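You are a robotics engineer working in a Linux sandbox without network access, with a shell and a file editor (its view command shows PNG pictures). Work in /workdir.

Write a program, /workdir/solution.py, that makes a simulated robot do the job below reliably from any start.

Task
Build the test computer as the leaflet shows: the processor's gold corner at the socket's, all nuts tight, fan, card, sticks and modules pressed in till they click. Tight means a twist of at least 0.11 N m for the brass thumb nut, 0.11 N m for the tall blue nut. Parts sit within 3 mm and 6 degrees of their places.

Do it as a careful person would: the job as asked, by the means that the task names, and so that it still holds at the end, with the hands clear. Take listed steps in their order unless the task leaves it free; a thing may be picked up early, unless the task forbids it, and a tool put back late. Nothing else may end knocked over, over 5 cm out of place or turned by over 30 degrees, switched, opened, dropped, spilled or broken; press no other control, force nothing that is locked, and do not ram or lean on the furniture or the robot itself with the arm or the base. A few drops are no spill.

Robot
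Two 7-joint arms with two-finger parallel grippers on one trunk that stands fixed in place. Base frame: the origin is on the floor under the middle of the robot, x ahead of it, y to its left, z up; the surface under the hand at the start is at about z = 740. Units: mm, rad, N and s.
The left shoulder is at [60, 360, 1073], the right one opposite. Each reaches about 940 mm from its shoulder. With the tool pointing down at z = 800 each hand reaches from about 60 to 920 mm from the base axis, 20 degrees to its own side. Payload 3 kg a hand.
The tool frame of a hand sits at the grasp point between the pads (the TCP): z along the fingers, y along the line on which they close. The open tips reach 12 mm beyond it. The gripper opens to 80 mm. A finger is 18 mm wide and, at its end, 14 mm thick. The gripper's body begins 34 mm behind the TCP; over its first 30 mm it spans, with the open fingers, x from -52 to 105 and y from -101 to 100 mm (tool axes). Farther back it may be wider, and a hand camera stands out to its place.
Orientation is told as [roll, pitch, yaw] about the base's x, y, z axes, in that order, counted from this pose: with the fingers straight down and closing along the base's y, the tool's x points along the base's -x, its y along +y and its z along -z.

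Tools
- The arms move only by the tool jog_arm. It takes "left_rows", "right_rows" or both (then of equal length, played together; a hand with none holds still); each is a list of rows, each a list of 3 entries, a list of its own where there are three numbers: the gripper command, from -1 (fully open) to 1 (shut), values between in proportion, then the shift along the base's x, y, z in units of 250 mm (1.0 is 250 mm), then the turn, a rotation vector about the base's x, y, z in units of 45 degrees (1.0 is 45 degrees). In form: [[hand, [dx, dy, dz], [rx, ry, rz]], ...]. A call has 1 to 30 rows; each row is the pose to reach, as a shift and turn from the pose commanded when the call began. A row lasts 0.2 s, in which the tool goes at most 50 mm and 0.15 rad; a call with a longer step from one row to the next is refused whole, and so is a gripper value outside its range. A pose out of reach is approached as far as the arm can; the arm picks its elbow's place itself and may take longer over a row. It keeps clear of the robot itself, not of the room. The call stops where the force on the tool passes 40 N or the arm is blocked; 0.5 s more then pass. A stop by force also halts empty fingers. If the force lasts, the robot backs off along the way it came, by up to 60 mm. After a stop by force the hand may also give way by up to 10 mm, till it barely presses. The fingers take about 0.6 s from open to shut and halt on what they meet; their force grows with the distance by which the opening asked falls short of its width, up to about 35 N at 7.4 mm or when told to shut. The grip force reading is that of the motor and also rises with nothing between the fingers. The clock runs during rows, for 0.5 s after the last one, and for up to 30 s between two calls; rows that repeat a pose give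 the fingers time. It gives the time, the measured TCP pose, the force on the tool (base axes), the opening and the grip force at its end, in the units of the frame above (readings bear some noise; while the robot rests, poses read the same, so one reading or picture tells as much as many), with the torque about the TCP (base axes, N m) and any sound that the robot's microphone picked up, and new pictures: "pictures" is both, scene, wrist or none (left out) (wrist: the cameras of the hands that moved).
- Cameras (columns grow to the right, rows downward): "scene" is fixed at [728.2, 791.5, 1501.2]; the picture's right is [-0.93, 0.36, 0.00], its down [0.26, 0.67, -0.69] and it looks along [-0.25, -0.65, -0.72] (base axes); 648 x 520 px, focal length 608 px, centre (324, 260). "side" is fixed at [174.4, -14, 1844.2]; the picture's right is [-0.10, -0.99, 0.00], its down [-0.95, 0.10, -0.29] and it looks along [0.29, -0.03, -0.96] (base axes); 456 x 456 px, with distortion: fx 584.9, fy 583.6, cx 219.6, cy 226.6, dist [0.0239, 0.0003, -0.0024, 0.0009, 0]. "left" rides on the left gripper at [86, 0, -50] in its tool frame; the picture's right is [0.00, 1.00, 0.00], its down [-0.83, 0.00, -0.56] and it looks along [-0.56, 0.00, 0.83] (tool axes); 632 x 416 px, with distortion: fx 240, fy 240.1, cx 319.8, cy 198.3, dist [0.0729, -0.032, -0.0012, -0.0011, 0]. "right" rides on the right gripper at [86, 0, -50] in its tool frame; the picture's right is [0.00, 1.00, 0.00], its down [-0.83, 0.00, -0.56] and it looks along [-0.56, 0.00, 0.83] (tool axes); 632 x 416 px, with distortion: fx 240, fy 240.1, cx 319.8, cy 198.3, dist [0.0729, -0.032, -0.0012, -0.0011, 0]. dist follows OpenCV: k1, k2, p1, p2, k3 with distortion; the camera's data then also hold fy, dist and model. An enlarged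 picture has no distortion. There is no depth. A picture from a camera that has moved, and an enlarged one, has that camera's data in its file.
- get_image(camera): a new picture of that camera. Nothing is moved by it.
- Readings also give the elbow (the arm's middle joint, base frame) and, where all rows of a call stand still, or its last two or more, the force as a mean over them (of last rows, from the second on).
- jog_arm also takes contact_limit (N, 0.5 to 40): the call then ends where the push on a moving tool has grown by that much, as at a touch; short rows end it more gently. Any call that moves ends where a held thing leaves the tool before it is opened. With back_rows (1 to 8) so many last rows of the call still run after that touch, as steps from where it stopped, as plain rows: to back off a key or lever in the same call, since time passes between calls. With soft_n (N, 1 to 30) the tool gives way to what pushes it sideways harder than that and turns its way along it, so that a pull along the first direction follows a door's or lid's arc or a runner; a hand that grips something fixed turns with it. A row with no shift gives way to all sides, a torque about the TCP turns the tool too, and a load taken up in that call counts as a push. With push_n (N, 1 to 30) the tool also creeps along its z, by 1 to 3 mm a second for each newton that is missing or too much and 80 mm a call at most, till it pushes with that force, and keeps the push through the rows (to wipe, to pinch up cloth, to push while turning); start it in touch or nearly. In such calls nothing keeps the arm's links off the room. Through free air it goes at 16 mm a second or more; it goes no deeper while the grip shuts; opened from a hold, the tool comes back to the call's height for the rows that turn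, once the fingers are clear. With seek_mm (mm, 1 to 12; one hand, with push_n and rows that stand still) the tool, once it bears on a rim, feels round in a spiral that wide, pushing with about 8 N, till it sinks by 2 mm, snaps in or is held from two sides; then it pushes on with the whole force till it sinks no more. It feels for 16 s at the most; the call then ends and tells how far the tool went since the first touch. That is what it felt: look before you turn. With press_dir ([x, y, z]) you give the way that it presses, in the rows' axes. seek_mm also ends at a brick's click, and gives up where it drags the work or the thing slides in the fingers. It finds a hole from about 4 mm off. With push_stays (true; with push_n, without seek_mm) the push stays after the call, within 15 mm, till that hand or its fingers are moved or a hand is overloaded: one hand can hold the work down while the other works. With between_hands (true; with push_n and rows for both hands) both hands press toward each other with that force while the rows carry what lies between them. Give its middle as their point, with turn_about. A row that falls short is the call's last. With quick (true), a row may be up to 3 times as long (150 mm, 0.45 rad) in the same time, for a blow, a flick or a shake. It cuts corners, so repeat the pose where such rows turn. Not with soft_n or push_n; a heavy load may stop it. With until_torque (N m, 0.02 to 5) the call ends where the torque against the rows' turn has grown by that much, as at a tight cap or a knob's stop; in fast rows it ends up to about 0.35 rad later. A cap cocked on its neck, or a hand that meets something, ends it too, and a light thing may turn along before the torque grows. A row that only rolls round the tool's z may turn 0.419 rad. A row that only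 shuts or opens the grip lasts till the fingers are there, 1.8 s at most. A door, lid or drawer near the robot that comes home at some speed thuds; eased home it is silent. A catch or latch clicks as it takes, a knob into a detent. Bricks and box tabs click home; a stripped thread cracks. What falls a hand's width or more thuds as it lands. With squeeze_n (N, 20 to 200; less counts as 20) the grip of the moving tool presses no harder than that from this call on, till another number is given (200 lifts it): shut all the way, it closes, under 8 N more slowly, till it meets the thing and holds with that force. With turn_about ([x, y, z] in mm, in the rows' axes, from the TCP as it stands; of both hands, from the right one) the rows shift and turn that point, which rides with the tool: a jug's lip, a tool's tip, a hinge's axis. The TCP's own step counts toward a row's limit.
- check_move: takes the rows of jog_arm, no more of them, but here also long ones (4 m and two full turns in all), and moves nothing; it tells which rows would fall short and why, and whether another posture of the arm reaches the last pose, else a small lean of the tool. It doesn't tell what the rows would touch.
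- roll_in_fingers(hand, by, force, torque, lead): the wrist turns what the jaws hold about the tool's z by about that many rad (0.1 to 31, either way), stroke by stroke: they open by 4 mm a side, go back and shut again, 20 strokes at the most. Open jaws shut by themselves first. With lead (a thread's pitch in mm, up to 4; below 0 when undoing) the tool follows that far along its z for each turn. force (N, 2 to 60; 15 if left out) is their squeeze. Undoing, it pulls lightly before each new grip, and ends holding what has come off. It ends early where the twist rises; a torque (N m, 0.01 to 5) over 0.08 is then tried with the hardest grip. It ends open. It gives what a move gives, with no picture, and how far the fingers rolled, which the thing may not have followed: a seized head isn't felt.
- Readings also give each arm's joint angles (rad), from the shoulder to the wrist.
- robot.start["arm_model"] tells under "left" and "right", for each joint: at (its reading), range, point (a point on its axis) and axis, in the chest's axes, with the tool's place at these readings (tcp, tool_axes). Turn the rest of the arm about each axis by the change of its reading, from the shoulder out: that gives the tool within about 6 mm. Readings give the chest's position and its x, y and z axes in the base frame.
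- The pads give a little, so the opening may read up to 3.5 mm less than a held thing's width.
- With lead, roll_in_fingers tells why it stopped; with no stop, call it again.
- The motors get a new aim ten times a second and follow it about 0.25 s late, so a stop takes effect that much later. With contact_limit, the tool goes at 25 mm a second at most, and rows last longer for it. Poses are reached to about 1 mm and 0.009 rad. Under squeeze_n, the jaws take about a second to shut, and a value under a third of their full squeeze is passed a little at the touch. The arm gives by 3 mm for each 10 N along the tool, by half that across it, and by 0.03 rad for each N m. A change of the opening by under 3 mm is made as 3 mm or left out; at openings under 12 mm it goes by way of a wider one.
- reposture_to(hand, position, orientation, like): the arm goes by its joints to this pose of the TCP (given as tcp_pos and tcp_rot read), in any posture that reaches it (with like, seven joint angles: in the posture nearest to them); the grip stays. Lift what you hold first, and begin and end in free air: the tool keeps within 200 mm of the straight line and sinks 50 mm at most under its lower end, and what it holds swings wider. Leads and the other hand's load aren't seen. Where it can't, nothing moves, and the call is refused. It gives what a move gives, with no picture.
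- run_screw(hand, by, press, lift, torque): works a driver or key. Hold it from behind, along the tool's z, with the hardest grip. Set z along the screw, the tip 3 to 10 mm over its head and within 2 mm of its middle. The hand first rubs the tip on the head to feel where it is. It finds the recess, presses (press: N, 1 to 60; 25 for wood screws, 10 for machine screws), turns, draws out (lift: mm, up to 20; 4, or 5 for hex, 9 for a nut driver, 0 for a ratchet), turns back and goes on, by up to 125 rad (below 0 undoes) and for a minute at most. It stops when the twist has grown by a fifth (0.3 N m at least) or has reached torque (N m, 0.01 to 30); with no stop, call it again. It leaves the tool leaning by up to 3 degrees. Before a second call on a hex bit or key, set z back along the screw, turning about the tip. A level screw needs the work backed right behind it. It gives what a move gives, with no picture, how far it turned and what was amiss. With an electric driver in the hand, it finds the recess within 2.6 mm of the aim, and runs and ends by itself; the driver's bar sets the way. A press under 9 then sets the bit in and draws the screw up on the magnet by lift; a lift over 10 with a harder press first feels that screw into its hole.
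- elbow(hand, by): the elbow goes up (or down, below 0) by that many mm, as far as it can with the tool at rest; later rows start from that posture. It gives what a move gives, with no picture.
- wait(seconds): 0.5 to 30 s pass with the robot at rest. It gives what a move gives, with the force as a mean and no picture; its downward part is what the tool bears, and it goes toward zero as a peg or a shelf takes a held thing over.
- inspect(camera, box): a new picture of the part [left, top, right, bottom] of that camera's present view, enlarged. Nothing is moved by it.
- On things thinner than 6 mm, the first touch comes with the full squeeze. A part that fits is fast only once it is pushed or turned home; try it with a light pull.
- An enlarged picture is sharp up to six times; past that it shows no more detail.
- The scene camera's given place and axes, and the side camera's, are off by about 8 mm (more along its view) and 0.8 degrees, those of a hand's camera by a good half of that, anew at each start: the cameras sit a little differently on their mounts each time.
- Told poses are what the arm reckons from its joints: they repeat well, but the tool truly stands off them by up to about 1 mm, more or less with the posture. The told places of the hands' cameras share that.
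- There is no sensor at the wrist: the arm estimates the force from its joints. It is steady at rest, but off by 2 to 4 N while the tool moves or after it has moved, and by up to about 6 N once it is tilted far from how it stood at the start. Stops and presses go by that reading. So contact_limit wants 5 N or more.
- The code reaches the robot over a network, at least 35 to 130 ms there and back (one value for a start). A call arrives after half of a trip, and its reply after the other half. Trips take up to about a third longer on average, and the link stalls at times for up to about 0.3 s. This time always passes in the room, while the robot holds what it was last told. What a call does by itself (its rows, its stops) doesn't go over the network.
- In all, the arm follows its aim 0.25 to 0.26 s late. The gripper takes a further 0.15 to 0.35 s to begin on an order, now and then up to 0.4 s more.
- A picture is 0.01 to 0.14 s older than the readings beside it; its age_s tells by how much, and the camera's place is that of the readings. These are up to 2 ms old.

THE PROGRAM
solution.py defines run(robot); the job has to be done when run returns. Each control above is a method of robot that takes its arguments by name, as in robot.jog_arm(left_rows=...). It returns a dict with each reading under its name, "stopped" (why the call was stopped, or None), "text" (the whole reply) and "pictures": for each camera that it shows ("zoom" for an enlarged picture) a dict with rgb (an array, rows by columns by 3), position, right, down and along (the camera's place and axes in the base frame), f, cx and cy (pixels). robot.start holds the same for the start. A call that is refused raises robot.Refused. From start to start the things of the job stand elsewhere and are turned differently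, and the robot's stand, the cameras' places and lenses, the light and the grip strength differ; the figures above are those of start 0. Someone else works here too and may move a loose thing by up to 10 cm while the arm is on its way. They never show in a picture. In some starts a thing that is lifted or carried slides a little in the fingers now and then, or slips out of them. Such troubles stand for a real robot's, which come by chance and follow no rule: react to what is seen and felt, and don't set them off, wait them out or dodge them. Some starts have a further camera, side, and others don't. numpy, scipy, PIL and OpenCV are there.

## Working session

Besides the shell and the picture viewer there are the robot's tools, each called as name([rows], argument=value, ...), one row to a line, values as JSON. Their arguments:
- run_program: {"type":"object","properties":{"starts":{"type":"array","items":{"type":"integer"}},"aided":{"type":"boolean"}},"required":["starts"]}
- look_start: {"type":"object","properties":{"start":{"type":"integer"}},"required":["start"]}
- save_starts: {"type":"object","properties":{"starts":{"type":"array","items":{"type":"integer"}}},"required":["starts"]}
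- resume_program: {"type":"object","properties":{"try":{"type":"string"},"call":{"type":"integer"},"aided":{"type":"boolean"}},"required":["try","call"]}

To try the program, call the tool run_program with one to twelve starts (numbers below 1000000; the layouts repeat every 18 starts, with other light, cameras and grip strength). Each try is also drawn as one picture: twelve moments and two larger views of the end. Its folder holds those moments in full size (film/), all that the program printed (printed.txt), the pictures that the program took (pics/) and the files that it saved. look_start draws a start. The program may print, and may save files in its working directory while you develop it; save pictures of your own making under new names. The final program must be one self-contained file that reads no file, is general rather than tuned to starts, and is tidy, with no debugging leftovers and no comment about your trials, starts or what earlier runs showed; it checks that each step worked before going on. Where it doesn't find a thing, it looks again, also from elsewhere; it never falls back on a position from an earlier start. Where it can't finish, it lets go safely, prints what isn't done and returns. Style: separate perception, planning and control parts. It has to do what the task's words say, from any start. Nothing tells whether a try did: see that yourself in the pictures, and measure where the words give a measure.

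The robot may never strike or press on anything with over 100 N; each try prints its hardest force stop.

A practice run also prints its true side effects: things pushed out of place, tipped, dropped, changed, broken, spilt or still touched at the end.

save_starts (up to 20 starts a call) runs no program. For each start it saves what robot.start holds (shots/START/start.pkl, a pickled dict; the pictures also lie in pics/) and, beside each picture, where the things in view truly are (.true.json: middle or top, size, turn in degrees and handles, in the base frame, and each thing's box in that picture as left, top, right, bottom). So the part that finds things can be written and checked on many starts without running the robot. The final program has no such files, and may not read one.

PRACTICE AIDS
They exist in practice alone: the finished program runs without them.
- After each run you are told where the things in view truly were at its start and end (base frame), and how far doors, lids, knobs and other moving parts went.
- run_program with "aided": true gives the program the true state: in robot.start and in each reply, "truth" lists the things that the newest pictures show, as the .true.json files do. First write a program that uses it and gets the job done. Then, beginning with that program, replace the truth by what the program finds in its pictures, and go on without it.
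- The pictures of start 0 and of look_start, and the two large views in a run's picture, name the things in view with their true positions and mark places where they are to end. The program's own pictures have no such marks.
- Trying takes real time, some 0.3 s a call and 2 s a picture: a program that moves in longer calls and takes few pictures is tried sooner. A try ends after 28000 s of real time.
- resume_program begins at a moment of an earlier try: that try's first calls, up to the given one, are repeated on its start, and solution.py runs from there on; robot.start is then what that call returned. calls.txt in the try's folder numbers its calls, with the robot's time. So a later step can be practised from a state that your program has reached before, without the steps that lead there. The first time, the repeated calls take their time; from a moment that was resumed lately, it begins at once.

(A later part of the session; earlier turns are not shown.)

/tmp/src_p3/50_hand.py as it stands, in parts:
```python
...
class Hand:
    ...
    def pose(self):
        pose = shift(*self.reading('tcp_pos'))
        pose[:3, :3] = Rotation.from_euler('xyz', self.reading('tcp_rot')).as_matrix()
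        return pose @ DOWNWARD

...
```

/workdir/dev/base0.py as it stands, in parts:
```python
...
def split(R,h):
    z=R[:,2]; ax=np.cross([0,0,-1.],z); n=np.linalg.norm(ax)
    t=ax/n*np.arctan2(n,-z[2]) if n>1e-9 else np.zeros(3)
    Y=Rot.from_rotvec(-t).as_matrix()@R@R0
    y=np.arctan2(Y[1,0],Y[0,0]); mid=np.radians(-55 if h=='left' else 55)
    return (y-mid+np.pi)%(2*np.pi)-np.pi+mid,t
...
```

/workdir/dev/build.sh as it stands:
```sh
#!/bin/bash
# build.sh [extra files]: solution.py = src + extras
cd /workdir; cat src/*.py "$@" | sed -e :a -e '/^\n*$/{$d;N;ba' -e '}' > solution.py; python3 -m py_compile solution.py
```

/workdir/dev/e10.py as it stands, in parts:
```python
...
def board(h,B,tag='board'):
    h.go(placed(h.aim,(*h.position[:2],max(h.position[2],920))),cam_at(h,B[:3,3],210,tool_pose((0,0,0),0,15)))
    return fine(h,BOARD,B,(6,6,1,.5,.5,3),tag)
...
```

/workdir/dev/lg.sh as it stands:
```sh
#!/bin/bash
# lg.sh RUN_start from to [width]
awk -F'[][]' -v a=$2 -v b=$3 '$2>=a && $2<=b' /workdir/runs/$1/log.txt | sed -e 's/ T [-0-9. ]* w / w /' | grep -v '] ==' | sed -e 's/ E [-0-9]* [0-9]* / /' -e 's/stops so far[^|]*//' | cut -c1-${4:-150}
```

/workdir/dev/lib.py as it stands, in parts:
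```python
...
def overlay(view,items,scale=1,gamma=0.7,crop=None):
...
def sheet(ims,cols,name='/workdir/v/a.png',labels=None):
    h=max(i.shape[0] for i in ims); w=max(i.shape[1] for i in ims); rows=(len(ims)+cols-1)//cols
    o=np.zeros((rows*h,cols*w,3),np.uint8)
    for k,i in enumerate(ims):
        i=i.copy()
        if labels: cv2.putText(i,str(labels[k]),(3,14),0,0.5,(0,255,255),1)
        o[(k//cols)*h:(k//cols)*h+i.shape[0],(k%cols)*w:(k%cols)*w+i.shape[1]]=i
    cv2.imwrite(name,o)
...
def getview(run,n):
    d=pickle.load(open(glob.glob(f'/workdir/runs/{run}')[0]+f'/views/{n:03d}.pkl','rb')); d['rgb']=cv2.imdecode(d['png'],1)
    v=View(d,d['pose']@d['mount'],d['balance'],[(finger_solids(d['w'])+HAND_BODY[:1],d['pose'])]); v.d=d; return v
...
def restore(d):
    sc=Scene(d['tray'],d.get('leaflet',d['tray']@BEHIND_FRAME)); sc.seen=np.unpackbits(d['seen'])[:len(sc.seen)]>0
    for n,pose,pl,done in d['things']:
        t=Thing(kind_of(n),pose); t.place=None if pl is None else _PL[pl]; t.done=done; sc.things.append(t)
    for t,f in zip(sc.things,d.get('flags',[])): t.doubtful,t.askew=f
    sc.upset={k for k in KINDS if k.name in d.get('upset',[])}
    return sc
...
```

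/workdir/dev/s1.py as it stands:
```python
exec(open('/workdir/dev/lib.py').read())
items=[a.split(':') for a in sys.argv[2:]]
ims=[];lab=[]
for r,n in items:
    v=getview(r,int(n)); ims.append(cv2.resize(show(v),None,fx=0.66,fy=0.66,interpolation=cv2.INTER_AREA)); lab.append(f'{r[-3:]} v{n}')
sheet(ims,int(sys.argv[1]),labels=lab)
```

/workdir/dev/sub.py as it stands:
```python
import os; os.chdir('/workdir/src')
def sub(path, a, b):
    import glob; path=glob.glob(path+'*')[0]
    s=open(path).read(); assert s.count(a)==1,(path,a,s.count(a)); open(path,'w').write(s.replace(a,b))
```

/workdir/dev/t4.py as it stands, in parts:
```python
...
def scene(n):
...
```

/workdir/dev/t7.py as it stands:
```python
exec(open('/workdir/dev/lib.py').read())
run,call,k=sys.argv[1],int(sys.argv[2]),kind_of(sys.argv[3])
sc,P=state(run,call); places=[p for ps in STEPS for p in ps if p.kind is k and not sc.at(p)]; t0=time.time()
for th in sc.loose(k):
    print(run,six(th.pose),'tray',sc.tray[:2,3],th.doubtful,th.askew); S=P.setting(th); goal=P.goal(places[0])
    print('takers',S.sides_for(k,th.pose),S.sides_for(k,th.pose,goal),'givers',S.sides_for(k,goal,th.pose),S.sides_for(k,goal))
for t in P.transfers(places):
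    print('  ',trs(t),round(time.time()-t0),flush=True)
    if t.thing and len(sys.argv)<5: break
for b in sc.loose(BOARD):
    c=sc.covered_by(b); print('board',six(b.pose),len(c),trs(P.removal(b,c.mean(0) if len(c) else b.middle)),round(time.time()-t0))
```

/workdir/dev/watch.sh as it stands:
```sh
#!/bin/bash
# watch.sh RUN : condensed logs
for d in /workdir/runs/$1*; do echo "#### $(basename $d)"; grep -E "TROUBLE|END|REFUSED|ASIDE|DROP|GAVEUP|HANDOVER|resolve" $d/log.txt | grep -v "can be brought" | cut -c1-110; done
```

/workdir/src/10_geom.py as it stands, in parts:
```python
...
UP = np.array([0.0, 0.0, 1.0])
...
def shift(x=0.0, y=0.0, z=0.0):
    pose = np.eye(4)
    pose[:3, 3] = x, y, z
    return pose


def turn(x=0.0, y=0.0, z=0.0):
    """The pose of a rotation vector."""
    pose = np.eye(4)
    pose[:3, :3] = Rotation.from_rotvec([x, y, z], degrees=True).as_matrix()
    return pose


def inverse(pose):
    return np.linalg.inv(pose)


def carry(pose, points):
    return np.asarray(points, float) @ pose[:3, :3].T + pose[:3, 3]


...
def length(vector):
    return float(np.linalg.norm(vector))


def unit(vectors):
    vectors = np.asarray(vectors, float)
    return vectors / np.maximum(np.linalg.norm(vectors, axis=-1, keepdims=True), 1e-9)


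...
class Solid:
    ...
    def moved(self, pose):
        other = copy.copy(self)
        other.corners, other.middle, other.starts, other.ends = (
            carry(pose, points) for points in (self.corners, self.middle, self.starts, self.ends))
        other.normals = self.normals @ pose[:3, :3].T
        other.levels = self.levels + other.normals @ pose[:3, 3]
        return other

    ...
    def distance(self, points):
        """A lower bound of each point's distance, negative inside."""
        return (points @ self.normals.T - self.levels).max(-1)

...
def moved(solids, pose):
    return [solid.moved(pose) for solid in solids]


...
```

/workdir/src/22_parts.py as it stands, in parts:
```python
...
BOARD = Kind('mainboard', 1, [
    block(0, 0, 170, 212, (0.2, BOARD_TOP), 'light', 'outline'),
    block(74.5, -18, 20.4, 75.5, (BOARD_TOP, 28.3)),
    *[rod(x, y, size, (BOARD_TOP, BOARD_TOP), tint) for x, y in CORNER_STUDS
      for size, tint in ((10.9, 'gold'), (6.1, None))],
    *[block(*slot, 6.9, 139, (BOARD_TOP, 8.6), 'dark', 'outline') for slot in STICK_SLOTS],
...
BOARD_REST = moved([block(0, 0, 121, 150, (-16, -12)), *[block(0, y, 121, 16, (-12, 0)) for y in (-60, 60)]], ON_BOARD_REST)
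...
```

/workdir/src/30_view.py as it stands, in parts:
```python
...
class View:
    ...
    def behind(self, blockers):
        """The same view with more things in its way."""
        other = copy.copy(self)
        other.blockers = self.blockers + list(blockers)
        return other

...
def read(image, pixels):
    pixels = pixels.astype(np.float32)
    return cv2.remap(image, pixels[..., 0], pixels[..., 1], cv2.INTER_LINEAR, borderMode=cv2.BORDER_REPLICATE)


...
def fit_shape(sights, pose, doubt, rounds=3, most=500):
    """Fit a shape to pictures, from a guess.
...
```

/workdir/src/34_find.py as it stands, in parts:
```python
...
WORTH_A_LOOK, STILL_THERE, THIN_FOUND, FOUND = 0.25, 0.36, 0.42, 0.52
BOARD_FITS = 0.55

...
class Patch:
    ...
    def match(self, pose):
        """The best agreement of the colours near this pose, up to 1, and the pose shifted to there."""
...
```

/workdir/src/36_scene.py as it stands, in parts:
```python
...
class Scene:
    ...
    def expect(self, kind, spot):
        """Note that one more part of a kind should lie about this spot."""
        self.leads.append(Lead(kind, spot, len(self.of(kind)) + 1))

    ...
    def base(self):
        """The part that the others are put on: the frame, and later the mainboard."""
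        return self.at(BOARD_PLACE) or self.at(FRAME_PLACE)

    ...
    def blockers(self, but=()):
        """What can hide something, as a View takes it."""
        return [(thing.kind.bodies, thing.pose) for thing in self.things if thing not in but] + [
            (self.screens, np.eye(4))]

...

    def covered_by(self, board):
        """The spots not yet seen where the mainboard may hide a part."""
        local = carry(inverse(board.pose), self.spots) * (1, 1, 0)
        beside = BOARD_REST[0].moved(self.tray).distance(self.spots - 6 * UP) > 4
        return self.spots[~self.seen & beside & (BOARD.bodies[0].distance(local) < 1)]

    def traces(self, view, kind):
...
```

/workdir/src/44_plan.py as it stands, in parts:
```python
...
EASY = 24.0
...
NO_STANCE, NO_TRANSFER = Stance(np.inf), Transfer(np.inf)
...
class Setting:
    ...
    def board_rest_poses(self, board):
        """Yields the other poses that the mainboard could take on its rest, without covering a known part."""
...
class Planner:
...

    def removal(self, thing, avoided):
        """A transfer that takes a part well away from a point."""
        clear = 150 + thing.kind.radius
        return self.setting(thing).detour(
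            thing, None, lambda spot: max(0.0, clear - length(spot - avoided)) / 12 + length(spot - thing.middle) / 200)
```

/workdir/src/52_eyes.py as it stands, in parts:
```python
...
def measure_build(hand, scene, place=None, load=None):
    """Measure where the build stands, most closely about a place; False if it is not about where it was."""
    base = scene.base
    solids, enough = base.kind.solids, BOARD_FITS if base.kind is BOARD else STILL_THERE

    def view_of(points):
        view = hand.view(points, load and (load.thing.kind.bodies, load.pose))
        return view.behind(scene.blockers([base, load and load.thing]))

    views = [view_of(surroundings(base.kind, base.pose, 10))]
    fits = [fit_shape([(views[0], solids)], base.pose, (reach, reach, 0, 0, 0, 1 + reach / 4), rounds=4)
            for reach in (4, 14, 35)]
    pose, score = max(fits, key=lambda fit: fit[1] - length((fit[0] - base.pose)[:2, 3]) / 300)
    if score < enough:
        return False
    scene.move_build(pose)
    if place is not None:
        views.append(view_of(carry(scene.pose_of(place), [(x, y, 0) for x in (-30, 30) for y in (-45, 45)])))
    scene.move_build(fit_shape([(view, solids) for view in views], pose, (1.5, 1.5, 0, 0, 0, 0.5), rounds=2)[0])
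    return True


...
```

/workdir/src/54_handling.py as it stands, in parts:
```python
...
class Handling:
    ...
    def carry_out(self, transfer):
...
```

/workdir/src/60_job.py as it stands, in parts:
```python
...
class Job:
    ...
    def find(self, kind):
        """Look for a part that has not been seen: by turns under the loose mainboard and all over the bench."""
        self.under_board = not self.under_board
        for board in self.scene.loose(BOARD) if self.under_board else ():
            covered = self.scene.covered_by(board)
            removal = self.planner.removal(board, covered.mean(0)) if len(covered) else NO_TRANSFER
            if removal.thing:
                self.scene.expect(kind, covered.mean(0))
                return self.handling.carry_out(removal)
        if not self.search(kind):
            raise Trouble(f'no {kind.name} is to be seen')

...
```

```bash
cd /workdir && dev/watch.sh 029 && grep -c "heard" runs/029_*/log.txt | tr '\n' ' '; grep -h "slid " runs/029_*/log.txt | wc -l
```

```text
#### 029_start165
[110] TRANSFER mainboard left 2.4 (505,313,781 y-10 p7) -> (624,374,781 y0 p8) ASIDE [ 74.5 -10. 25. ]
[265] TROUBLE the brass nut slipped out of the fingers
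[282] resolve brass nut True flat [432.6 41.3 747.4] tilt 0 true []
[520] TRANSFER blue nut left 37.2 (432,-147,753 y-9 p5) -> (438,214,753 y-60 p5) ASIDE [-2.9 0. 27.7]
[743] TRANSFER yellow module right 7.0 (457,-477,754 y41 p6) -> (501,-63,828 y-182 p0) PLACE HANDOVER [-7.5 0.
[793] END sim 1597 real 2680 cpu 253
#### 029_start170
[129] TRANSFER mainboard left 0.4 (739,266,772 y3 p0) -> (663,220,772 y-90 p0) ASIDE [ 0. 32. 15.5]
[515] TRANSFER blue nut right 36.1 (542,-121,753 y62 p2) -> (575,-455,753 y60 p2) ASIDE [-3. 0. 27.5]
[731] TRANSFER yellow module right 11.0 (676,-474,754 y78 p6) -> (655,-62,828 y-0 p4) PLACE HANDOVER [-7.5 0. 
[768] END sim 1462 real 2421 cpu 146
#### 029_start171
[111] TRANSFER mainboard left 1.0 (610,309,772 y-64 p0) -> (698,250,772 y-90 p0) ASIDE [ 0. 32. 15.5]
[137] TROUBLE the fingers did not get the spacer
[147] resolve spacer False flat [525.1 175.6 747. ] tilt 0 true []
[147] TRANSFER mainboard left 0.8 (698,248,771 y-91 p7) -> (648,202,772 y0 p0) ASIDE [ 0. 32. 15.5]
[512] TRANSFER blue nut right 34.8 (484,-212,753 y21 p2) -> (454,81,753 y90 p2) ASIDE [-3. 0. 27.5]
[581] TRANSFER blue nut right 34.7 (471,-129,753 y-2 p2) -> (454,81,753 y90 p2) ASIDE [-3. 0. 27.5]
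[806] TRANSFER yellow module right 8.4 (531,-532,754 y5 p6) -> (555,-117,828 y-179 p-0) PLACE HANDOVER [-7.5 0
[857] END sim 1715 real 2823 cpu 281
#### 029_start173
[107] TRANSFER mainboard left 1.8 (557,340,774 y39 p3) -> (598,238,772 y-0 p4) ASIDE [ 0. 32. 15.5]
[695] resolve yellow module True ASKEW [ 580.5 -374.1 750.3] tilt 100 true []
[695] TRANSFER yellow module right 16.0 (583,-362,760 y80 p-0) -> (505,-16,827 y0 p-0) PLACE HANDOVER [7.4 0. 
[730] END sim 1426 real 2312 cpu 145
#### 029_start174
[109] TRANSFER mainboard left 1.4 (610,290,773 y-13 p1) -> (680,267,772 y0 p12) ASIDE [ 0. 32. 15.5]
[136] TRANSFER mainboard left 0.5 (680,266,772 y-0 p0) -> (648,299,772 y-90 p0) ASIDE [ 0. 32. 15.5]
[200] resolve spacer False ASKEW [ 616.9 -391. 757.2] tilt 37 true []
[200] TROUBLE no spacer is to be seen
[201] TRANSFER mainboard left 0.9 (649,299,772 y-90 p0) -> (684,299,772 y-90 p0) ASIDE [ 0. 32. 15.5]
[259] resolve spacer False ASKEW [ 617.3 -391.1 756.4] tilt 43 true []
[259] TROUBLE no spacer is to be seen
[260] TRANSFER mainboard left 0.9 (685,299,772 y-90 p0) -> (630,259,772 y-90 p0) ASIDE [ 0. 32. 15.5]
[304] TRANSFER blue nut left 21.8 (552,-42,756 y-106 p5) -> (562,419,756 y0 p5) ASIDE [-5.8 0. 28.5]
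[534] TROUBLE the brass nut is not where it was
[553] resolve brass nut True flat [484.4 47.1 747.4] tilt 0 true []
[929] END sim 1743 real 2727 cpu 179
#### 029_start175
[489] TRANSFER blue nut left 42.3 (456,-72,758 y-159 p2) -> (616,409,758 y-90 p2) ASIDE [-9.1 2.7 15.5]
[682] TROUBLE the red module slipped out of the fingers
[697] resolve red module True flat [ 609.1 -312.3 749.3] tilt 90 true []
[697] TRANSFER red module right 13.1 (598,-312,758 y-0 p-2) -> (694,25,831 y-2 p-4) PLACE HANDOVER [-9. 0. 9.7
[763] resolve yellow module True ASKEW [ 620. -427.4 749.4] tilt 95 true []
[763] TRANSFER yellow module right 12.6 (618,-415,760 y-263 p1) -> (552,-61,828 y-2 p0) PLACE HANDOVER [9. 0. 
[798] END sim 1630 real 2666 cpu 237
#### 029_start176
[454] TRANSFER blue nut right 35.9 (613,-60,755 y-5 p-3) -> (572,-289,755 y90 p-3) ASIDE [-4.5 0. 27.5]
[664] TROUBLE the build is not where it was
[719] resolve yellow module True ASKEW [ 715.8 -441. 748.8] tilt 90 true []
[719] TRANSFER yellow module right 9.5 (724,-431,756 y52 p2) -> (653,-64,828 y-1 p-4) PLACE HANDOVER [7.5 0. 5
[756] END sim 1507 real 2432 cpu 168
#### 029_start178
[439] TRANSFER blue nut left 38.4 (399,-87,753 y-49 p-3) -> (444,254,753 y-30 p-3) ASIDE [-3. 0. 27.3]
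[502] TRANSFER blue nut left 45.2 (452,-88,758 y-119 p-2) -> (446,261,758 y-180 p-2) ASIDE [-9.1 -2.7 15.5]
[718] TRANSFER yellow module right 11.8 (559,-405,754 y-262 p2) -> (503,-11,828 y-1 p0) PLACE HANDOVER [-7.5 0
[766] END sim 1545 real 2615 cpu 356
runs/029_start165/log.txt:7 runs/029_start170/log.txt:7 runs/029_start171/log.txt:7 runs/029_start173/log.txt:7 runs/029_start174/log.txt:7 runs/029_start175/log.txt:8 runs/029_start176/log.txt:7 runs/029_start178/log.txt:7 33
```

View /workdir/runs/029_start175/film.png

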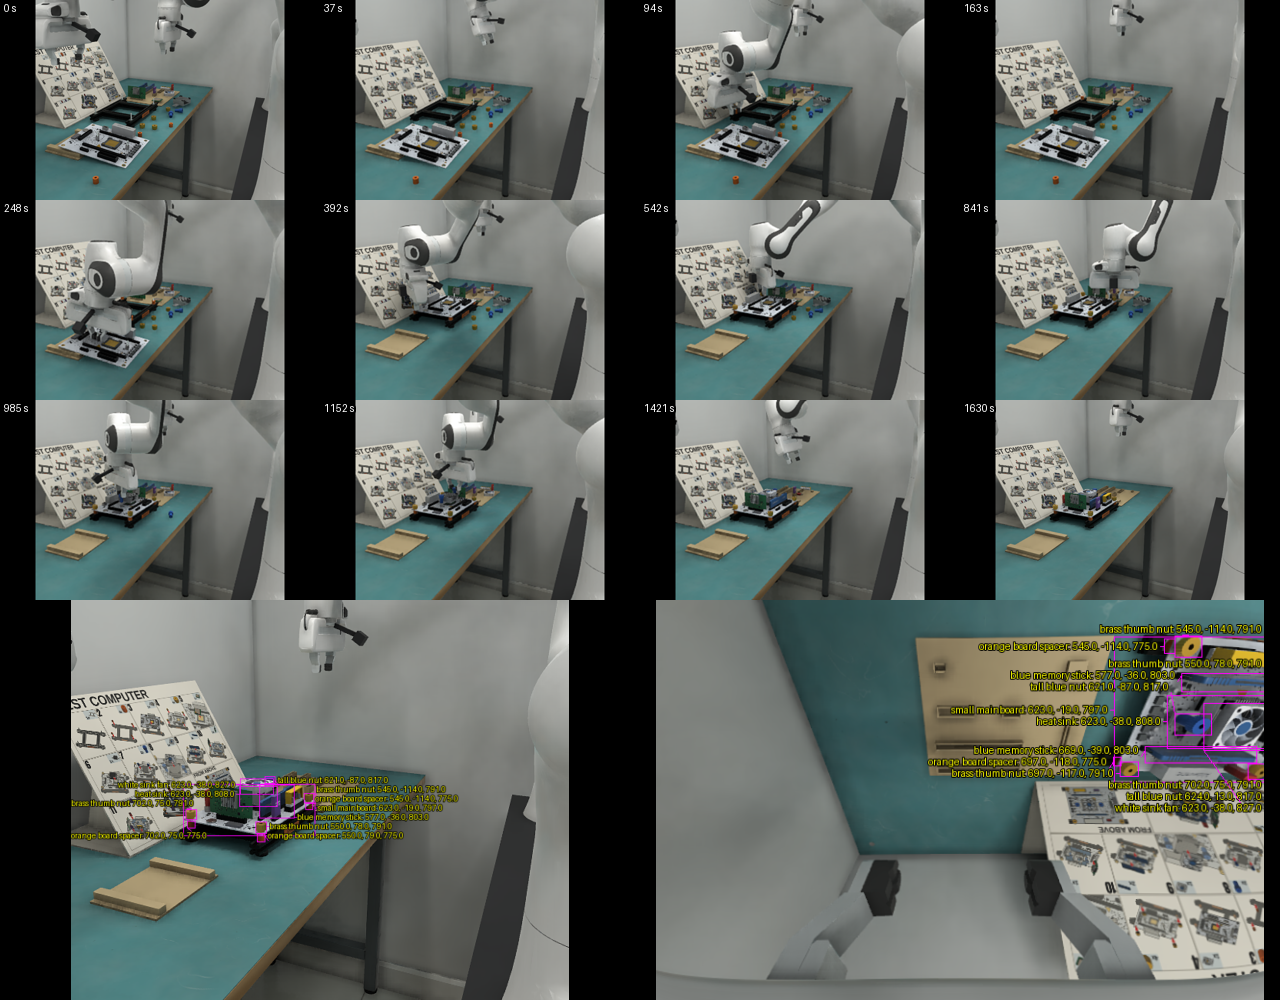

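```bash
cd /workdir && dev/lg.sh 029_start176 650 672 150 | cut -c1-150; grep -h "\] build" runs/029_*/log.txt | awk '{print $5}' | sort -n | head -12 | tr '\n' ' '; grep "TRANSFER spacer" runs/029_start174/log.txt | cut -c1-100
```

```text
[650] sight v195 red module 0.64 [-1.9 0.2 2.7 -0.1 -1.5 0. ]
[651] r  4r g0  > 667.2 -390.4 797.4 | 0.3 -12.0 0.2 | F -2 2 -0 w 17.5 
[652] r  17r g0  > 793.8 23.9 864.6 | -0.2 -12.3 -1.2 | F 0 2 1 w 17.5 
[654] sight v196 red module 0.64 [-1.7 -0. 1.7 0.1 -1.9 -0.2]
[655] build v197 False 0.52 [723.54 -21.36 782.94 -0.08 -0.04 -1.16] d [0. 0.]
[656] r  16r g0  > 667.8 -389.9 823.8 | 0.0 -12.1 0.1 | F -0 2 1 w 17.5 
[658] sight v198 red module 0.69 [-0.1 -0. 0.8 0.2 -3.9 0.2]
[659] r  2r g0  > 667.3 -390.6 804.4 | 0.0 -12.0 0.0 | F -0 2 1 w 17.5 
[660] r  9r g0 contact=6 > 667.6 -390.2 782.5 | 0.0 -12.0 0.0 | F -1 1 1 w 17.5 row 9: TOUCH
[660] height red module 0.1 xy [ 0.5 -0. ]
[660] height red module 0.1 xy [ 0.5 -0. ]
[661] r  3r g26  > 667.6 -390.3 782.5 | 0.0 -12.0 0.0 | F -1 1 1 w 25.4 
[662] r  6r g26  > 667.0 -389.9 847.6 | 0.1 -12.0 0.1 | F 0 2 1 w 25.4 
[664] again v199 red module True 0.75 d [-0.7 -0.3 0. ] [-0. -0. -0.6]
[664] TROUBLE the build is not where it was
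[665] r  5r g26 contact=15 > 666.4 -390.8 892.1 | 0.1 -12.0 0.1 | F 0 3 -2 w 25.4 
[666] r  10r g80  > 672.0 -20.9 1036.9 | -0.2 12.2 0.1 | F 1 1 1 w 79.9 
[668] find_build True [724.37 -21.32 782.94 -0.08 -0.04 -1.3 ]
[668] TRANSFER red module right 9.0 (667,-391,781 y-181 p12) -> (795,23,826 y-181 p12) PLACE [-0.3 -0. 36.3]
[669] r  28r g42  > 667.5 -390.2 846.5 | 0.1 11.9 179.3 | F 0 2 2 w 41.9 
[671] again v201 red module True 0.62 d [ 0.1 -0.2 0. ] [0. 0. 0.3]
[672] r  3r g26  > 666.8 -390.5 807.2 | 0.1 11.9 179.8 | F 1 2 3 w 26.1 
0.52 0.52 0.55 0.55 0.56 0.57 0.57 0.57 0.58 0.58 0.58 0.58 [69] TRANSFER spacer left 3.5 (535,161,753 y-105 p0) -> (750,75,791 y-45 p0) PLACE [ 0. 0. 12.7]
[89] TRANSFER spacer left 11.1 (482,307,755 y-15 p20) -> (749,-115,793 y-180 p20) PLACE [ 1.8 0. 15.
[154] TRANSFER spacer left 3.6 (664,406,757 y-90 p0) -> (599,76,795 y-90 p0) PLACE [ 0. 0. 16.7]
[284] TRANSFER spacer left 4.3 (656,370,757 y-90 p0) -> (599,-115,795 y-90 p0) PLACE [ 0. 0. 16.7]
```

```bash
cd /workdir && cat > /tmp/t.py <<'E'
exec(open('/workdir/dev/lib.py').read())
L=[]
for d in sorted(glob.glob('/workdir/runs/02[89]_*')):
    for l in open(d+'/log.txt'):
        m=re.match(r'\[\d+\] build v(\d+) (\w+) ([\d.]+)',l)
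        if m and float(m[3])<0.6: L.append((float(m[3]),d.split('/')[-1],int(m[1])-(m[2]=='True')))
ims=[];lab=[];rg=np.random.default_rng(0)
for s,run,n in sorted(L)[:9]:
    v=getview(run,n); sc=restore(v.d['state']); b=sc.base; v=v.behind(sc.blockers([b]))
    good=fit_shape([(v,b.kind.solids)],b.pose,(4,4,0,0,0,2),rounds=4)
    bad=[fit_shape([(v,b.kind.solids)],shift(*unit(rg.normal(0,1,2))*rg.uniform(15,90))@b.pose@turn(z=rg.normal(0,2)),(4,4,0,0,0,2),rounds=4)[1] for _ in range(14)]
    bad+=[fit_shape([(v,b.kind.solids)],shift(*w)@b.pose,(4,4,0,0,0,2),rounds=4)[1] for w in((0,15),(0,-15),(0,40),(15,0),(-15,0))]
    print(run,n,b.kind.name,s,round(good[1],2),np.sort(bad)[-4:],np.array(bad[-5:]))
    ims.append(cv2.resize(overlay(v,[(b.kind.solids,good[0])],1.5),None,fx=.44,fy=.44,interpolation=cv2.INTER_AREA)); lab.append(f'{run[-3:]} {n} {s}')
sheet(ims[:6],3,labels=lab)
E
python3 /tmp/t.py
```

```text
028_start146 56 frame 0.48 0.46 [0.25 0.25 0.32 0.44] [0.24 0.22 0.25 0.44 0.32]
028_start146 50 frame 0.49 0.48 [0.22 0.24 0.27 0.36] [0.15 0.36 0.18 0.27 0.22]
028_start148 63 frame 0.52 0.53 [0.3  0.3  0.31 0.39] [0.29 0.3  0.39 0.28 0.29]
029_start174 51 frame 0.52 0.52 [0.21 0.21 0.35 0.39] [0.21 0.39 0.2  0.35 0.19]
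029_start176 197 mainboard 0.52 0.53 [0.34 0.38 0.39 0.44] [0.38 0.39 0.22 0.33 0.34]
028_start152 52 frame 0.53 0.53 [0.29 0.35 0.36 0.38] [0.22 0.36 0.24 0.38 0.35]
028_start152 72 frame 0.53 0.58 [0.16 0.19 0.32 0.47] [0.32 0.47 0.   0.11 0.07]
028_start150 64 frame 0.54 0.64 [0.24 0.28 0.3  0.39] [0.24 0.28 0.18 0.16 0.19]
028_start152 207 mainboard 0.54 0.54 [0.31 0.35 0.38 0.39] [0.31 0.29 0.1  0.22 0.35]
```

View /workdir/v/a.png

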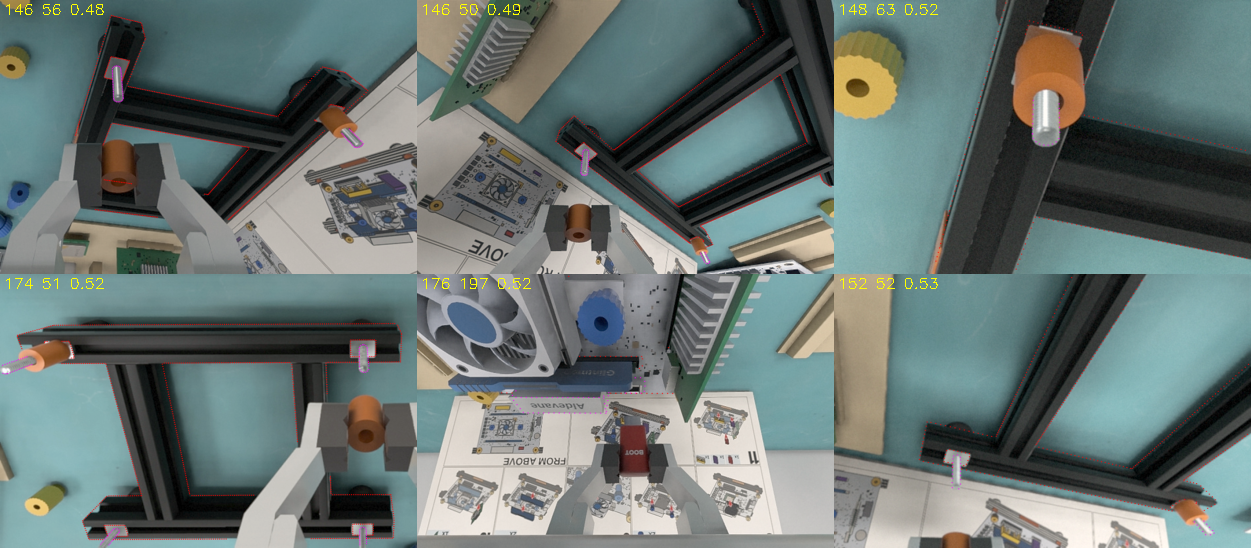

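```bash
cd /workdir && grep -H "build v[0-9]* False\|find_build" runs/0*/log.txt | cut -c6-125; grep -H "\] build" runs/0*/log.txt | sed 's/\[ /[/g' | awk '{gsub(/[][]/,"",$0); a=$(NF-1); b=$NF; if (a*a+b*b>9) print}' | cut -c6-120 | head -20; grep -h "is not where it was" runs/0*/log.txt | sed 's/.*TROUBLE//' | sort | uniq -c
```

```text
020_start72/log.txt:[461] build v105 False 0.29 [631.16 30.38 782.8 0.07 0.02 1.2 ] d [0. 0.]
020_start72/log.txt:[477] build v110 False 0.36 [631.16 30.38 782.8 0.07 0.02 1.2 ] d [0. 0.]
020_start72/log.txt:[525] build v126 False 0.34 [630.84 26.88 782.79 0.07 0.02 1.37] d [0. 0.]
020_start72/log.txt:[568] build v139 False 0.32 [631.48 22.91 782.79 0.07 0.02 1.37] d [0. 0.]
022_start72/log.txt:[495] build v150 False 0.39 [627.43 29.86 782.56 -0.02 -0.1 -0.16] d [0. 0.]
022_start72/log.txt:[499] find_build True [628.3 28.06 782.57 -0.02 -0.1 -0.13]
022_start72/log.txt:[502] build v152 False 0.36 [628.3 28.06 782.57 -0.02 -0.1 -0.13] d [0. 0.]
022_start72/log.txt:[506] find_build False [628.3 28.06 782.57 -0.02 -0.1 -0.13]
022_start72/log.txt:[509] build v154 False 0.35 [628.3 28.06 782.57 -0.02 -0.1 -0.13] d [0. 0.]
022_start72/log.txt:[513] find_build False [628.3 28.06 782.57 -0.02 -0.1 -0.13]
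022_start72/log.txt:[516] build v156 False 0.36 [628.3 28.06 782.57 -0.02 -0.1 -0.13] d [0. 0.]
022_start72/log.txt:[520] find_build False [628.3 28.06 782.57 -0.02 -0.1 -0.13]
022_start72/log.txt:[523] build v158 False 0.35 [628.3 28.06 782.57 -0.02 -0.1 -0.13] d [0. 0.]
022_start72/log.txt:[527] find_build False [628.3 28.06 782.57 -0.02 -0.1 -0.13]
022_start72/log.txt:[530] build v160 False 0.35 [628.3 28.06 782.57 -0.02 -0.1 -0.13] d [0. 0.]
022_start72/log.txt:[534] find_build False [628.3 28.06 782.57 -0.02 -0.1 -0.13]
022_start72/log.txt:[537] build v162 False 0.35 [628.3 28.06 782.57 -0.02 -0.1 -0.13] d [0. 0.]
022_start72/log.txt:[541] find_build False [628.3 28.06 782.57 -0.02 -0.1 -0.13]
022_start72/log.txt:[544] build v164 False 0.36 [628.3 28.06 782.57 -0.02 -0.1 -0.13] d [0. 0.]
022_start72/log.txt:[548] find_build False [628.3 28.06 782.57 -0.02 -0.1 -0.13]
022_start72/log.txt:[551] build v166 False 0.36 [628.3 28.06 782.57 -0.02 -0.1 -0.13] d [0. 0.]
022_start72/log.txt:[555] find_build False [628.3 28.06 782.57 -0.02 -0.1 -0.13]
022_start72/log.txt:[558] build v168 False 0.36 [628.3 28.06 782.57 -0.02 -0.1 -0.13] d [0. 0.]
026_start108/log.txt:[467] build v154 False 0.07 [625.71 29.56 783.02 0.1 0.07 0.15] d [0. 0.]
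026_start108/log.txt:[471] find_build False [625.71 29.56 783.02 0.1 0.07 0.15]
026_start108/log.txt:[474] build v156 False 0.1 [625.71 29.56 783.02 0.1 0.07 0.15] d [0. 0.]
026_start108/log.txt:[477] find_build False [625.71 29.56 783.02 0.1 0.07 0.15]
026_start108/log.txt:[481] build v158 False 0.07 [625.71 29.56 783.02 0.1 0.07 0.15] d [0. 0.]
026_start108/log.txt:[485] find_build False [625.71 29.56 783.02 0.1 0.07 0.15]
026_start108/log.txt:[488] build v160 False 0.12 [625.71 29.56 783.02 0.1 0.07 0.15] d [0. 0.]
026_start108/log.txt:[491] find_build False [625.71 29.56 783.02 0.1 0.07 0.15]
026_start108/log.txt:[494] build v162 False 0.12 [625.71 29.56 783.02 0.1 0.07 0.15] d [0. 0.]
026_start108/log.txt:[497] find_build False [625.71 29.56 783.02 0.1 0.07 0.15]
026_start108/log.txt:[501] build v164 False 0.15 [625.71 29.56 783.02 0.1 0.07 0.15] d [0. 0.]
026_start108/log.txt:[520] build v168 False 0.08 [625.71 29.56 783.02 0.1 0.07 0.15] d [0. 0.]
026_start108/log.txt:[524] find_build False [625.71 29.56 783.02 0.1 0.07 0.15]
026_start108/log.txt:[527] build v170 False 0.07 [625.71 29.56 783.02 0.1 0.07 0.15] d [0. 0.]
026_start108/log.txt:[531] find_build False [625.71 29.56 783.02 0.1 0.07 0.15]
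026_start108/log.txt:[534] build v172 False 0.13 [625.71 29.56 783.02 0.1 0.07 0.15] d [0. 0.]
026_start108/log.txt:[538] find_build False [625.71 29.56 783.02 0.1 0.07 0.15]
026_start108/log.txt:[542] build v174 False 0.11 [625.71 29.56 783.02 0.1 0.07 0.15] d [0. 0.]
026_start108/log.txt:[547] find_build False [625.71 29.56 783.02 0.1 0.07 0.15]
026_start108/log.txt:[551] build v176 False 0.08 [625.71 29.56 783.02 0.1 0.07 0.15] d [0. 0.]
026_start108/log.txt:[556] find_build False [625.71 29.56 783.02 0.1 0.07 0.15]
026_start108/log.txt:[559] build v178 False 0.05 [625.71 29.56 783.02 0.1 0.07 0.15] d [0. 0.]
026_start108/log.txt:[579] build v182 False 0.06 [625.71 29.56 783.02 0.1 0.07 0.15] d [0. 0.]
026_start108/log.txt:[583] find_build False [625.71 29.56 783.02 0.1 0.07 0.15]
026_start108/log.txt:[586] build v184 False 0.09 [625.71 29.56 783.02 0.1 0.07 0.15] d [0. 0.]
026_start108/log.txt:[590] find_build False [625.71 29.56 783.02 0.1 0.07 0.15]
026_start108/log.txt:[595] build v186 False 0.11 [625.71 29.56 783.02 0.1 0.07 0.15] d [0. 0.]
026_start108/log.txt:[599] find_build False [625.71 29.56 783.02 0.1 0.07 0.15]
026_start108/log.txt:[603] build v188 False 0.09 [625.71 29.56 783.02 0.1 0.07 0.15] d [0. 0.]
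026_start108/log.txt:[608] find_build False [625.71 29.56 783.02 0.1 0.07 0.15]
026_start108/log.txt:[612] build v190 False 0.12 [625.71 29.56 783.02 0.1 0.07 0.15] d [0. 0.]
026_start108/log.txt:[617] find_build False [625.71 29.56 783.02 0.1 0.07 0.15]
026_start108/log.txt:[620] build v192 False 0.09 [625.71 29.56 783.02 0.1 0.07 0.15] d [0. 0.]
026_start125/log.txt:[846] build v252 False 0.25 [674.86 29.63 782.86 0.06 0.07 -0.14] d [0. 0.]
026_start125/log.txt:[858] find_build True [675.19 29.23 782.86 0.06 0.07 0.16]
026_start125/log.txt:[871] build v259 False 0.24 [675.19 29.23 782.86 0.06 0.07 0.16] d [0. 0.]
026_start125/log.txt:[883] find_build True [675.31 29.99 782.86 0.06 0.07 0.05]
026_start125/log.txt:[911] build v271 False 0.26 [675.31 29.99 782.86 0.06 0.07 0.05] d [0. 0.]
026_start125/log.txt:[925] find_build True [674.96 33.98 782.86 0.06 0.07 0.38]
026_start125/log.txt:[938] build v278 False 0.2 [674.96 33.98 782.86 0.06 0.07 0.38] d [0. 0.]
028_start152/log.txt:[718] build v207 False 0.54 [722.72 -19.38 784.23 -0.05 0.01 -0.13] d [0. 0.]
028_start152/log.txt:[732] find_build True [721.38 -19.85 784.23 -0.05 0.01 -0.23]
029_start176/log.txt:[655] build v197 False 0.52 [723.54 -21.36 782.94 -0.08 -0.04 -1.16] d [0. 0.]
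029_start176/log.txt:[668] find_build True [724.37 -21.32 782.94 -0.08 -0.04 -1.3 ]
020_start72/log.txt:449 build v100 True 0.44 631.16 30.38 782.8 0.07 0.02 1.2  d 5.99 1.63
020_start72/log.txt:544 build v132 True 0.41 631.48 22.91 782.79 0.07 0.02 1.37 d 0.64 -3.97
025_start103/log.txt:278 build v99 True 0.71 620.87 -13.78 782.42 0.06 0.14 0.32 d -1.44 3.02
026_start116/log.txt:523 build v168 True 0.8 723.81 -22.42 782.67 -0.05 -0.09 -0.47 d -2.04 -2.64
026_start125/log.txt:1049 build v312 True 0.83 675.4 32.81 782.86 0.06 0.07 -0.02 d -1.51 -3.14
028_start152/log.txt:746 build v215 True 0.65 724.46 -19.34 784.23 -0.05 0.01 -0.23 d 3.08 0.5 
      5  the brass nut is not where it was
     33  the build is not where it was
      5  the spacer is not where it was
```

```bash
cd /workdir && dev/lg.sh 029_start174 105 156 120 | grep -v "r g\| wait" | cut -c1-120; grep -n "==" runs/029_start174/log.txt | sed -n 1,9p
```

```text
[105] height spacer 1.1 xy [0.4 0.1]
[109] seated v53 spacer 0.91 [-0.1 0.1 -0.2 -0.2 -1.1 0. ]
[109] TRANSFER mainboard left 1.4 (610,290,773 y-13 p1) -> (680,267,772 y0 p12) ASIDE [ 0. 32. 15.5]
[112] again v54 mainboard True 0.68 d [ 0.9 0.2 -0.4] [ 0. -0.1 -0. ]
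[117] sight v55 mainboard 0.87 [ 0.1 -0. -0.1 0. 0. 0. ]
[121] sight v56 mainboard 0.86 [ 0.2 0.2 0.3 1.2 -1.1 0.2]
[121] slid 4.5
[123] height mainboard 0.1 xy [ 0.3 -0.4]
[123] height mainboard 0.1 xy [ 0.3 -0.4]
[127] again v57 mainboard True 0.7 d [-0.1 -0.1 0.5] [ 0. 0.1 -0.5]
[135] id v61 spacer 0.7 [663.7 405.9 740. ] yaw 0 tilt 0
[136] TRANSFER mainboard left 0.5 (680,266,772 y-0 p0) -> (648,299,772 y-90 p0) ASIDE [ 0. 32. 15.5]
[139] again v63 mainboard True 0.72 d [ 0.2 0.2 -0.2] [ 0. -0.1 -0. ]
[144] sight v64 mainboard 0.85 [ 0.1 0. -0. -0. 0.2 -0. ]
[148] sight v65 mainboard 0.82 [ 1.1 -0.3 -0.2 0.9 -2.2 0.7]
[148] slid 5.2
[150] height mainboard 0.5 xy [0.3 0.2]
[150] height mainboard 0.5 xy [0.3 0.2]
[154] again v66 mainboard True 0.69 d [ 0.5 -0.5 0.2] [-0. 0.1 0.4]
[154] TRANSFER spacer left 3.6 (664,406,757 y-90 p0) -> (599,76,795 y-90 p0) PLACE [ 0. 0. 16.7]
47:[69] == spacer 4 sim 61 real 74 cpu 12
65:[89] == spacer 3 sim 92 real 120 cpu 17
83:[109] == spacer 2 sim 128 real 168 cpu 25
102:[127] == spacer 2 sim 154 real 201 cpu 27
106:[136] == spacer 2 sim 162 real 210 cpu 27
125:[154] == spacer 2 sim 207 real 287 cpu 48
143:[174] == spacer 1 sim 235 real 324 cpu 53
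158:[201] == spacer 1 sim 275 real 363 cpu 56
178:[220] == spacer 1 sim 303 real 396 cpu 58
```

```bash
cd /workdir && python3 dev/s1.py 3 029_start174:58 029_start174:59 029_start174:60; python3 dev/t7.py 029_start174 136 spacer
```

```text
029_start174 [663.66 405.88 740.     0.     0.     0.  ] tray [ 685.   -296.06] False False
takers [] [] givers ['left', 'right'] ['left', 'right']
   none 24
   mainboard left 0.5 (680,266,772 y-0 p0) c0.2 -> (648,299,772 y-90 p0) c0.2 ASIDE [ 0.  32.  15.5] 25
board [680.49 298.42 756.53   0.24   0.03 179.76] 54 mainboard left 0.4 (680,266,772 y-0 p0) c0.2 -> (666,299,772 y-90 p0) c0.1 ASIDE [ 0.  32.  15.5] 26
```

View /workdir/v/a.png

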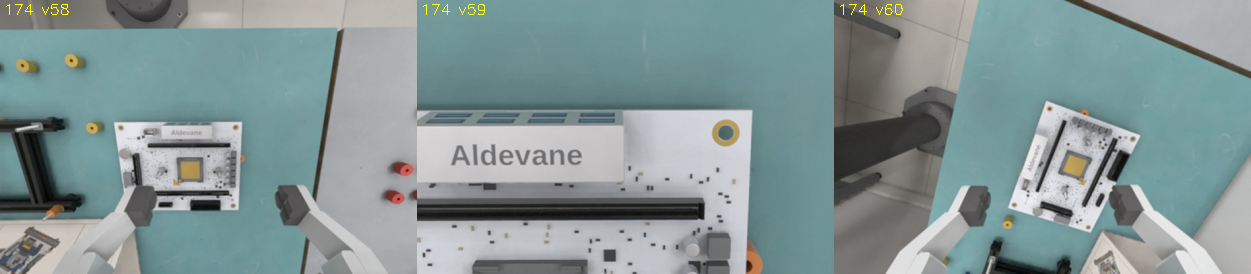

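```bash
cd /workdir && cat > /tmp/e1.py <<'E'
exec(open('/workdir/dev/sub.py').read())
sub('36','''    def covered_by(self, board):
        """The spots not yet seen where the mainboard may hide a part."""
        local = carry(inverse(board.pose), self.spots) * (1, 1, 0)
        beside = BOARD_REST[0].moved(self.tray).distance(self.spots - 6 * UP) > 4
        return self.spots[~self.seen & beside & (BOARD.bodies[0].distance(local) < 1)]
''','''    def covered(self, board_pose, margin=1):
        """The spots not yet seen where the mainboard may hide a part."""
        local = carry(inverse(board_pose), self.spots) * (1, 1, 0)
        beside = BOARD_REST[0].moved(self.tray).distance(self.spots - 6 * UP) > 4
        return self.spots[~self.seen & beside & (BOARD.bodies[0].distance(local) < margin)]
''')
sub('44','''    def removal(self, thing, avoided):''','''    def uncovering(self, board):
        """A transfer that shifts the mainboard off as many as may be of the spots not yet seen."""
        setting = self.setting(board)
        for pose in sorted(setting.board_rest_poses(board), key=lambda pose: len(self.scene.covered(pose, 12))):
            transfer = setting.transfer(board, board.pose, pose, limit=EASY / 2)
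            if transfer.thing and len(self.scene.covered(pose)) < len(self.scene.covered(board.pose)):
                return transfer
        return self.removal(board, self.scene.covered(board.pose).mean(0))

    def removal(self, thing, avoided):''')
sub('60','''            covered = self.scene.covered_by(board)
            removal = self.planner.removal(board, covered.mean(0)) if len(covered) else NO_TRANSFER
            if removal.thing:
                self.scene.expect(kind, covered.mean(0))
                return self.handling.carry_out(removal)
''','''            covered = self.scene.covered(board.pose)
            transfer = self.planner.uncovering(board) if len(covered) else NO_TRANSFER
            if transfer.thing:
                self.scene.expect(kind, covered.mean(0))
                return self.handling.carry_out(transfer)
''')
sub('52','''    solids, enough = base.kind.solids, BOARD_FITS if base.kind is BOARD else STILL_THERE
''','''    solids = base.kind.solids
''')
sub('52','''    if score < enough:
        return False
''','''    if score < (THIN_FOUND if length((pose - base.pose)[:2, 3]) < 4 else BOARD_FITS):
        return False
''')
sub('52','''    base = scene.base
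    solids = base.kind.solids
''','''    base, solids = scene.base, scene.base.kind.solids
''')
E
python3 /tmp/e1.py; sed -i 's/BOARD_FITS/BUILD_FOUND/' src/*.py; sed -i 's/^    c=sc.covered_by(b).*/    c=sc.covered(b.pose); t=P.uncovering(b); print("board",six(b.pose),len(c),trs(t),len(sc.covered(t.put.part)),round(time.time()-t0))/' dev/t7.py
grep -H "\] build" runs/02[4589]*/log.txt | awk '$9<760 && $8<760 {print $5}' | sort -n | head -8 | tr '\n' ' '; for a in "029_start174 109" "029_start174 201" "029_start165 110" "029_start173 107" "029_start171 147"; do python3 dev/t7.py $a spacer | tail -1; done
```

```text
0.44 0.48 0.48 0.48 0.49 0.5 0.51 0.51 board [620.34 320.23 757.56 -16.14   1.99 165.92] 98 mainboard left 1.5 (610,290,773 y-13 p1) c0.4 -> (648,259,772 y-90 p12) c0.5 ASIDE [ 0.  32.  15.5] 25 0
board [681.1  298.72 756.19   0.09  -0.03  90.03] 37 mainboard left 1.1 (649,299,772 y-90 p0) c0.2 -> (612,259,772 y-90 p0) c0.4 ASIDE [ 0.  32.  15.5] 19 0
board [482.97 241.08 756.11  -0.73  -0.62  80.1 ] 117 mainboard left 2.2 (505,313,781 y-10 p3) c0.8 -> (688,290,781 y-90 p4) c0.2 ASIDE [ 74.5 -10.   25. ] 3 0
board [ 536.81  364.78  757.85    1.59   -0.48 -140.82] 87 mainboard left 2.3 (557,340,774 y-141 p1) c1.6 -> (598,302,772 y-0 p0) c0.7 ASIDE [ 0.  32.  15.5] 4 0
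board [665.97 251.02 755.65   5.6    5.63 -90.98] 35 mainboard left 0.8 (698,248,771 y-91 p7) c0.3 -> (648,202,772 y0 p0) c0.3 ASIDE [ 0.  32.  15.5] 1 0
```

```bash
cd /workdir && sed -i 's/if score < (THIN_FOUND if length/if score < (STILL_THERE if length/' src/52* && echo '{"skip":[2,5],"drop":["proc","heat","fan","mem","net","red","purple","yellow"]}' > dev/cfg.json && dev/build.sh dev/hook.py dev/eA.py
```

```text
(no output)
```

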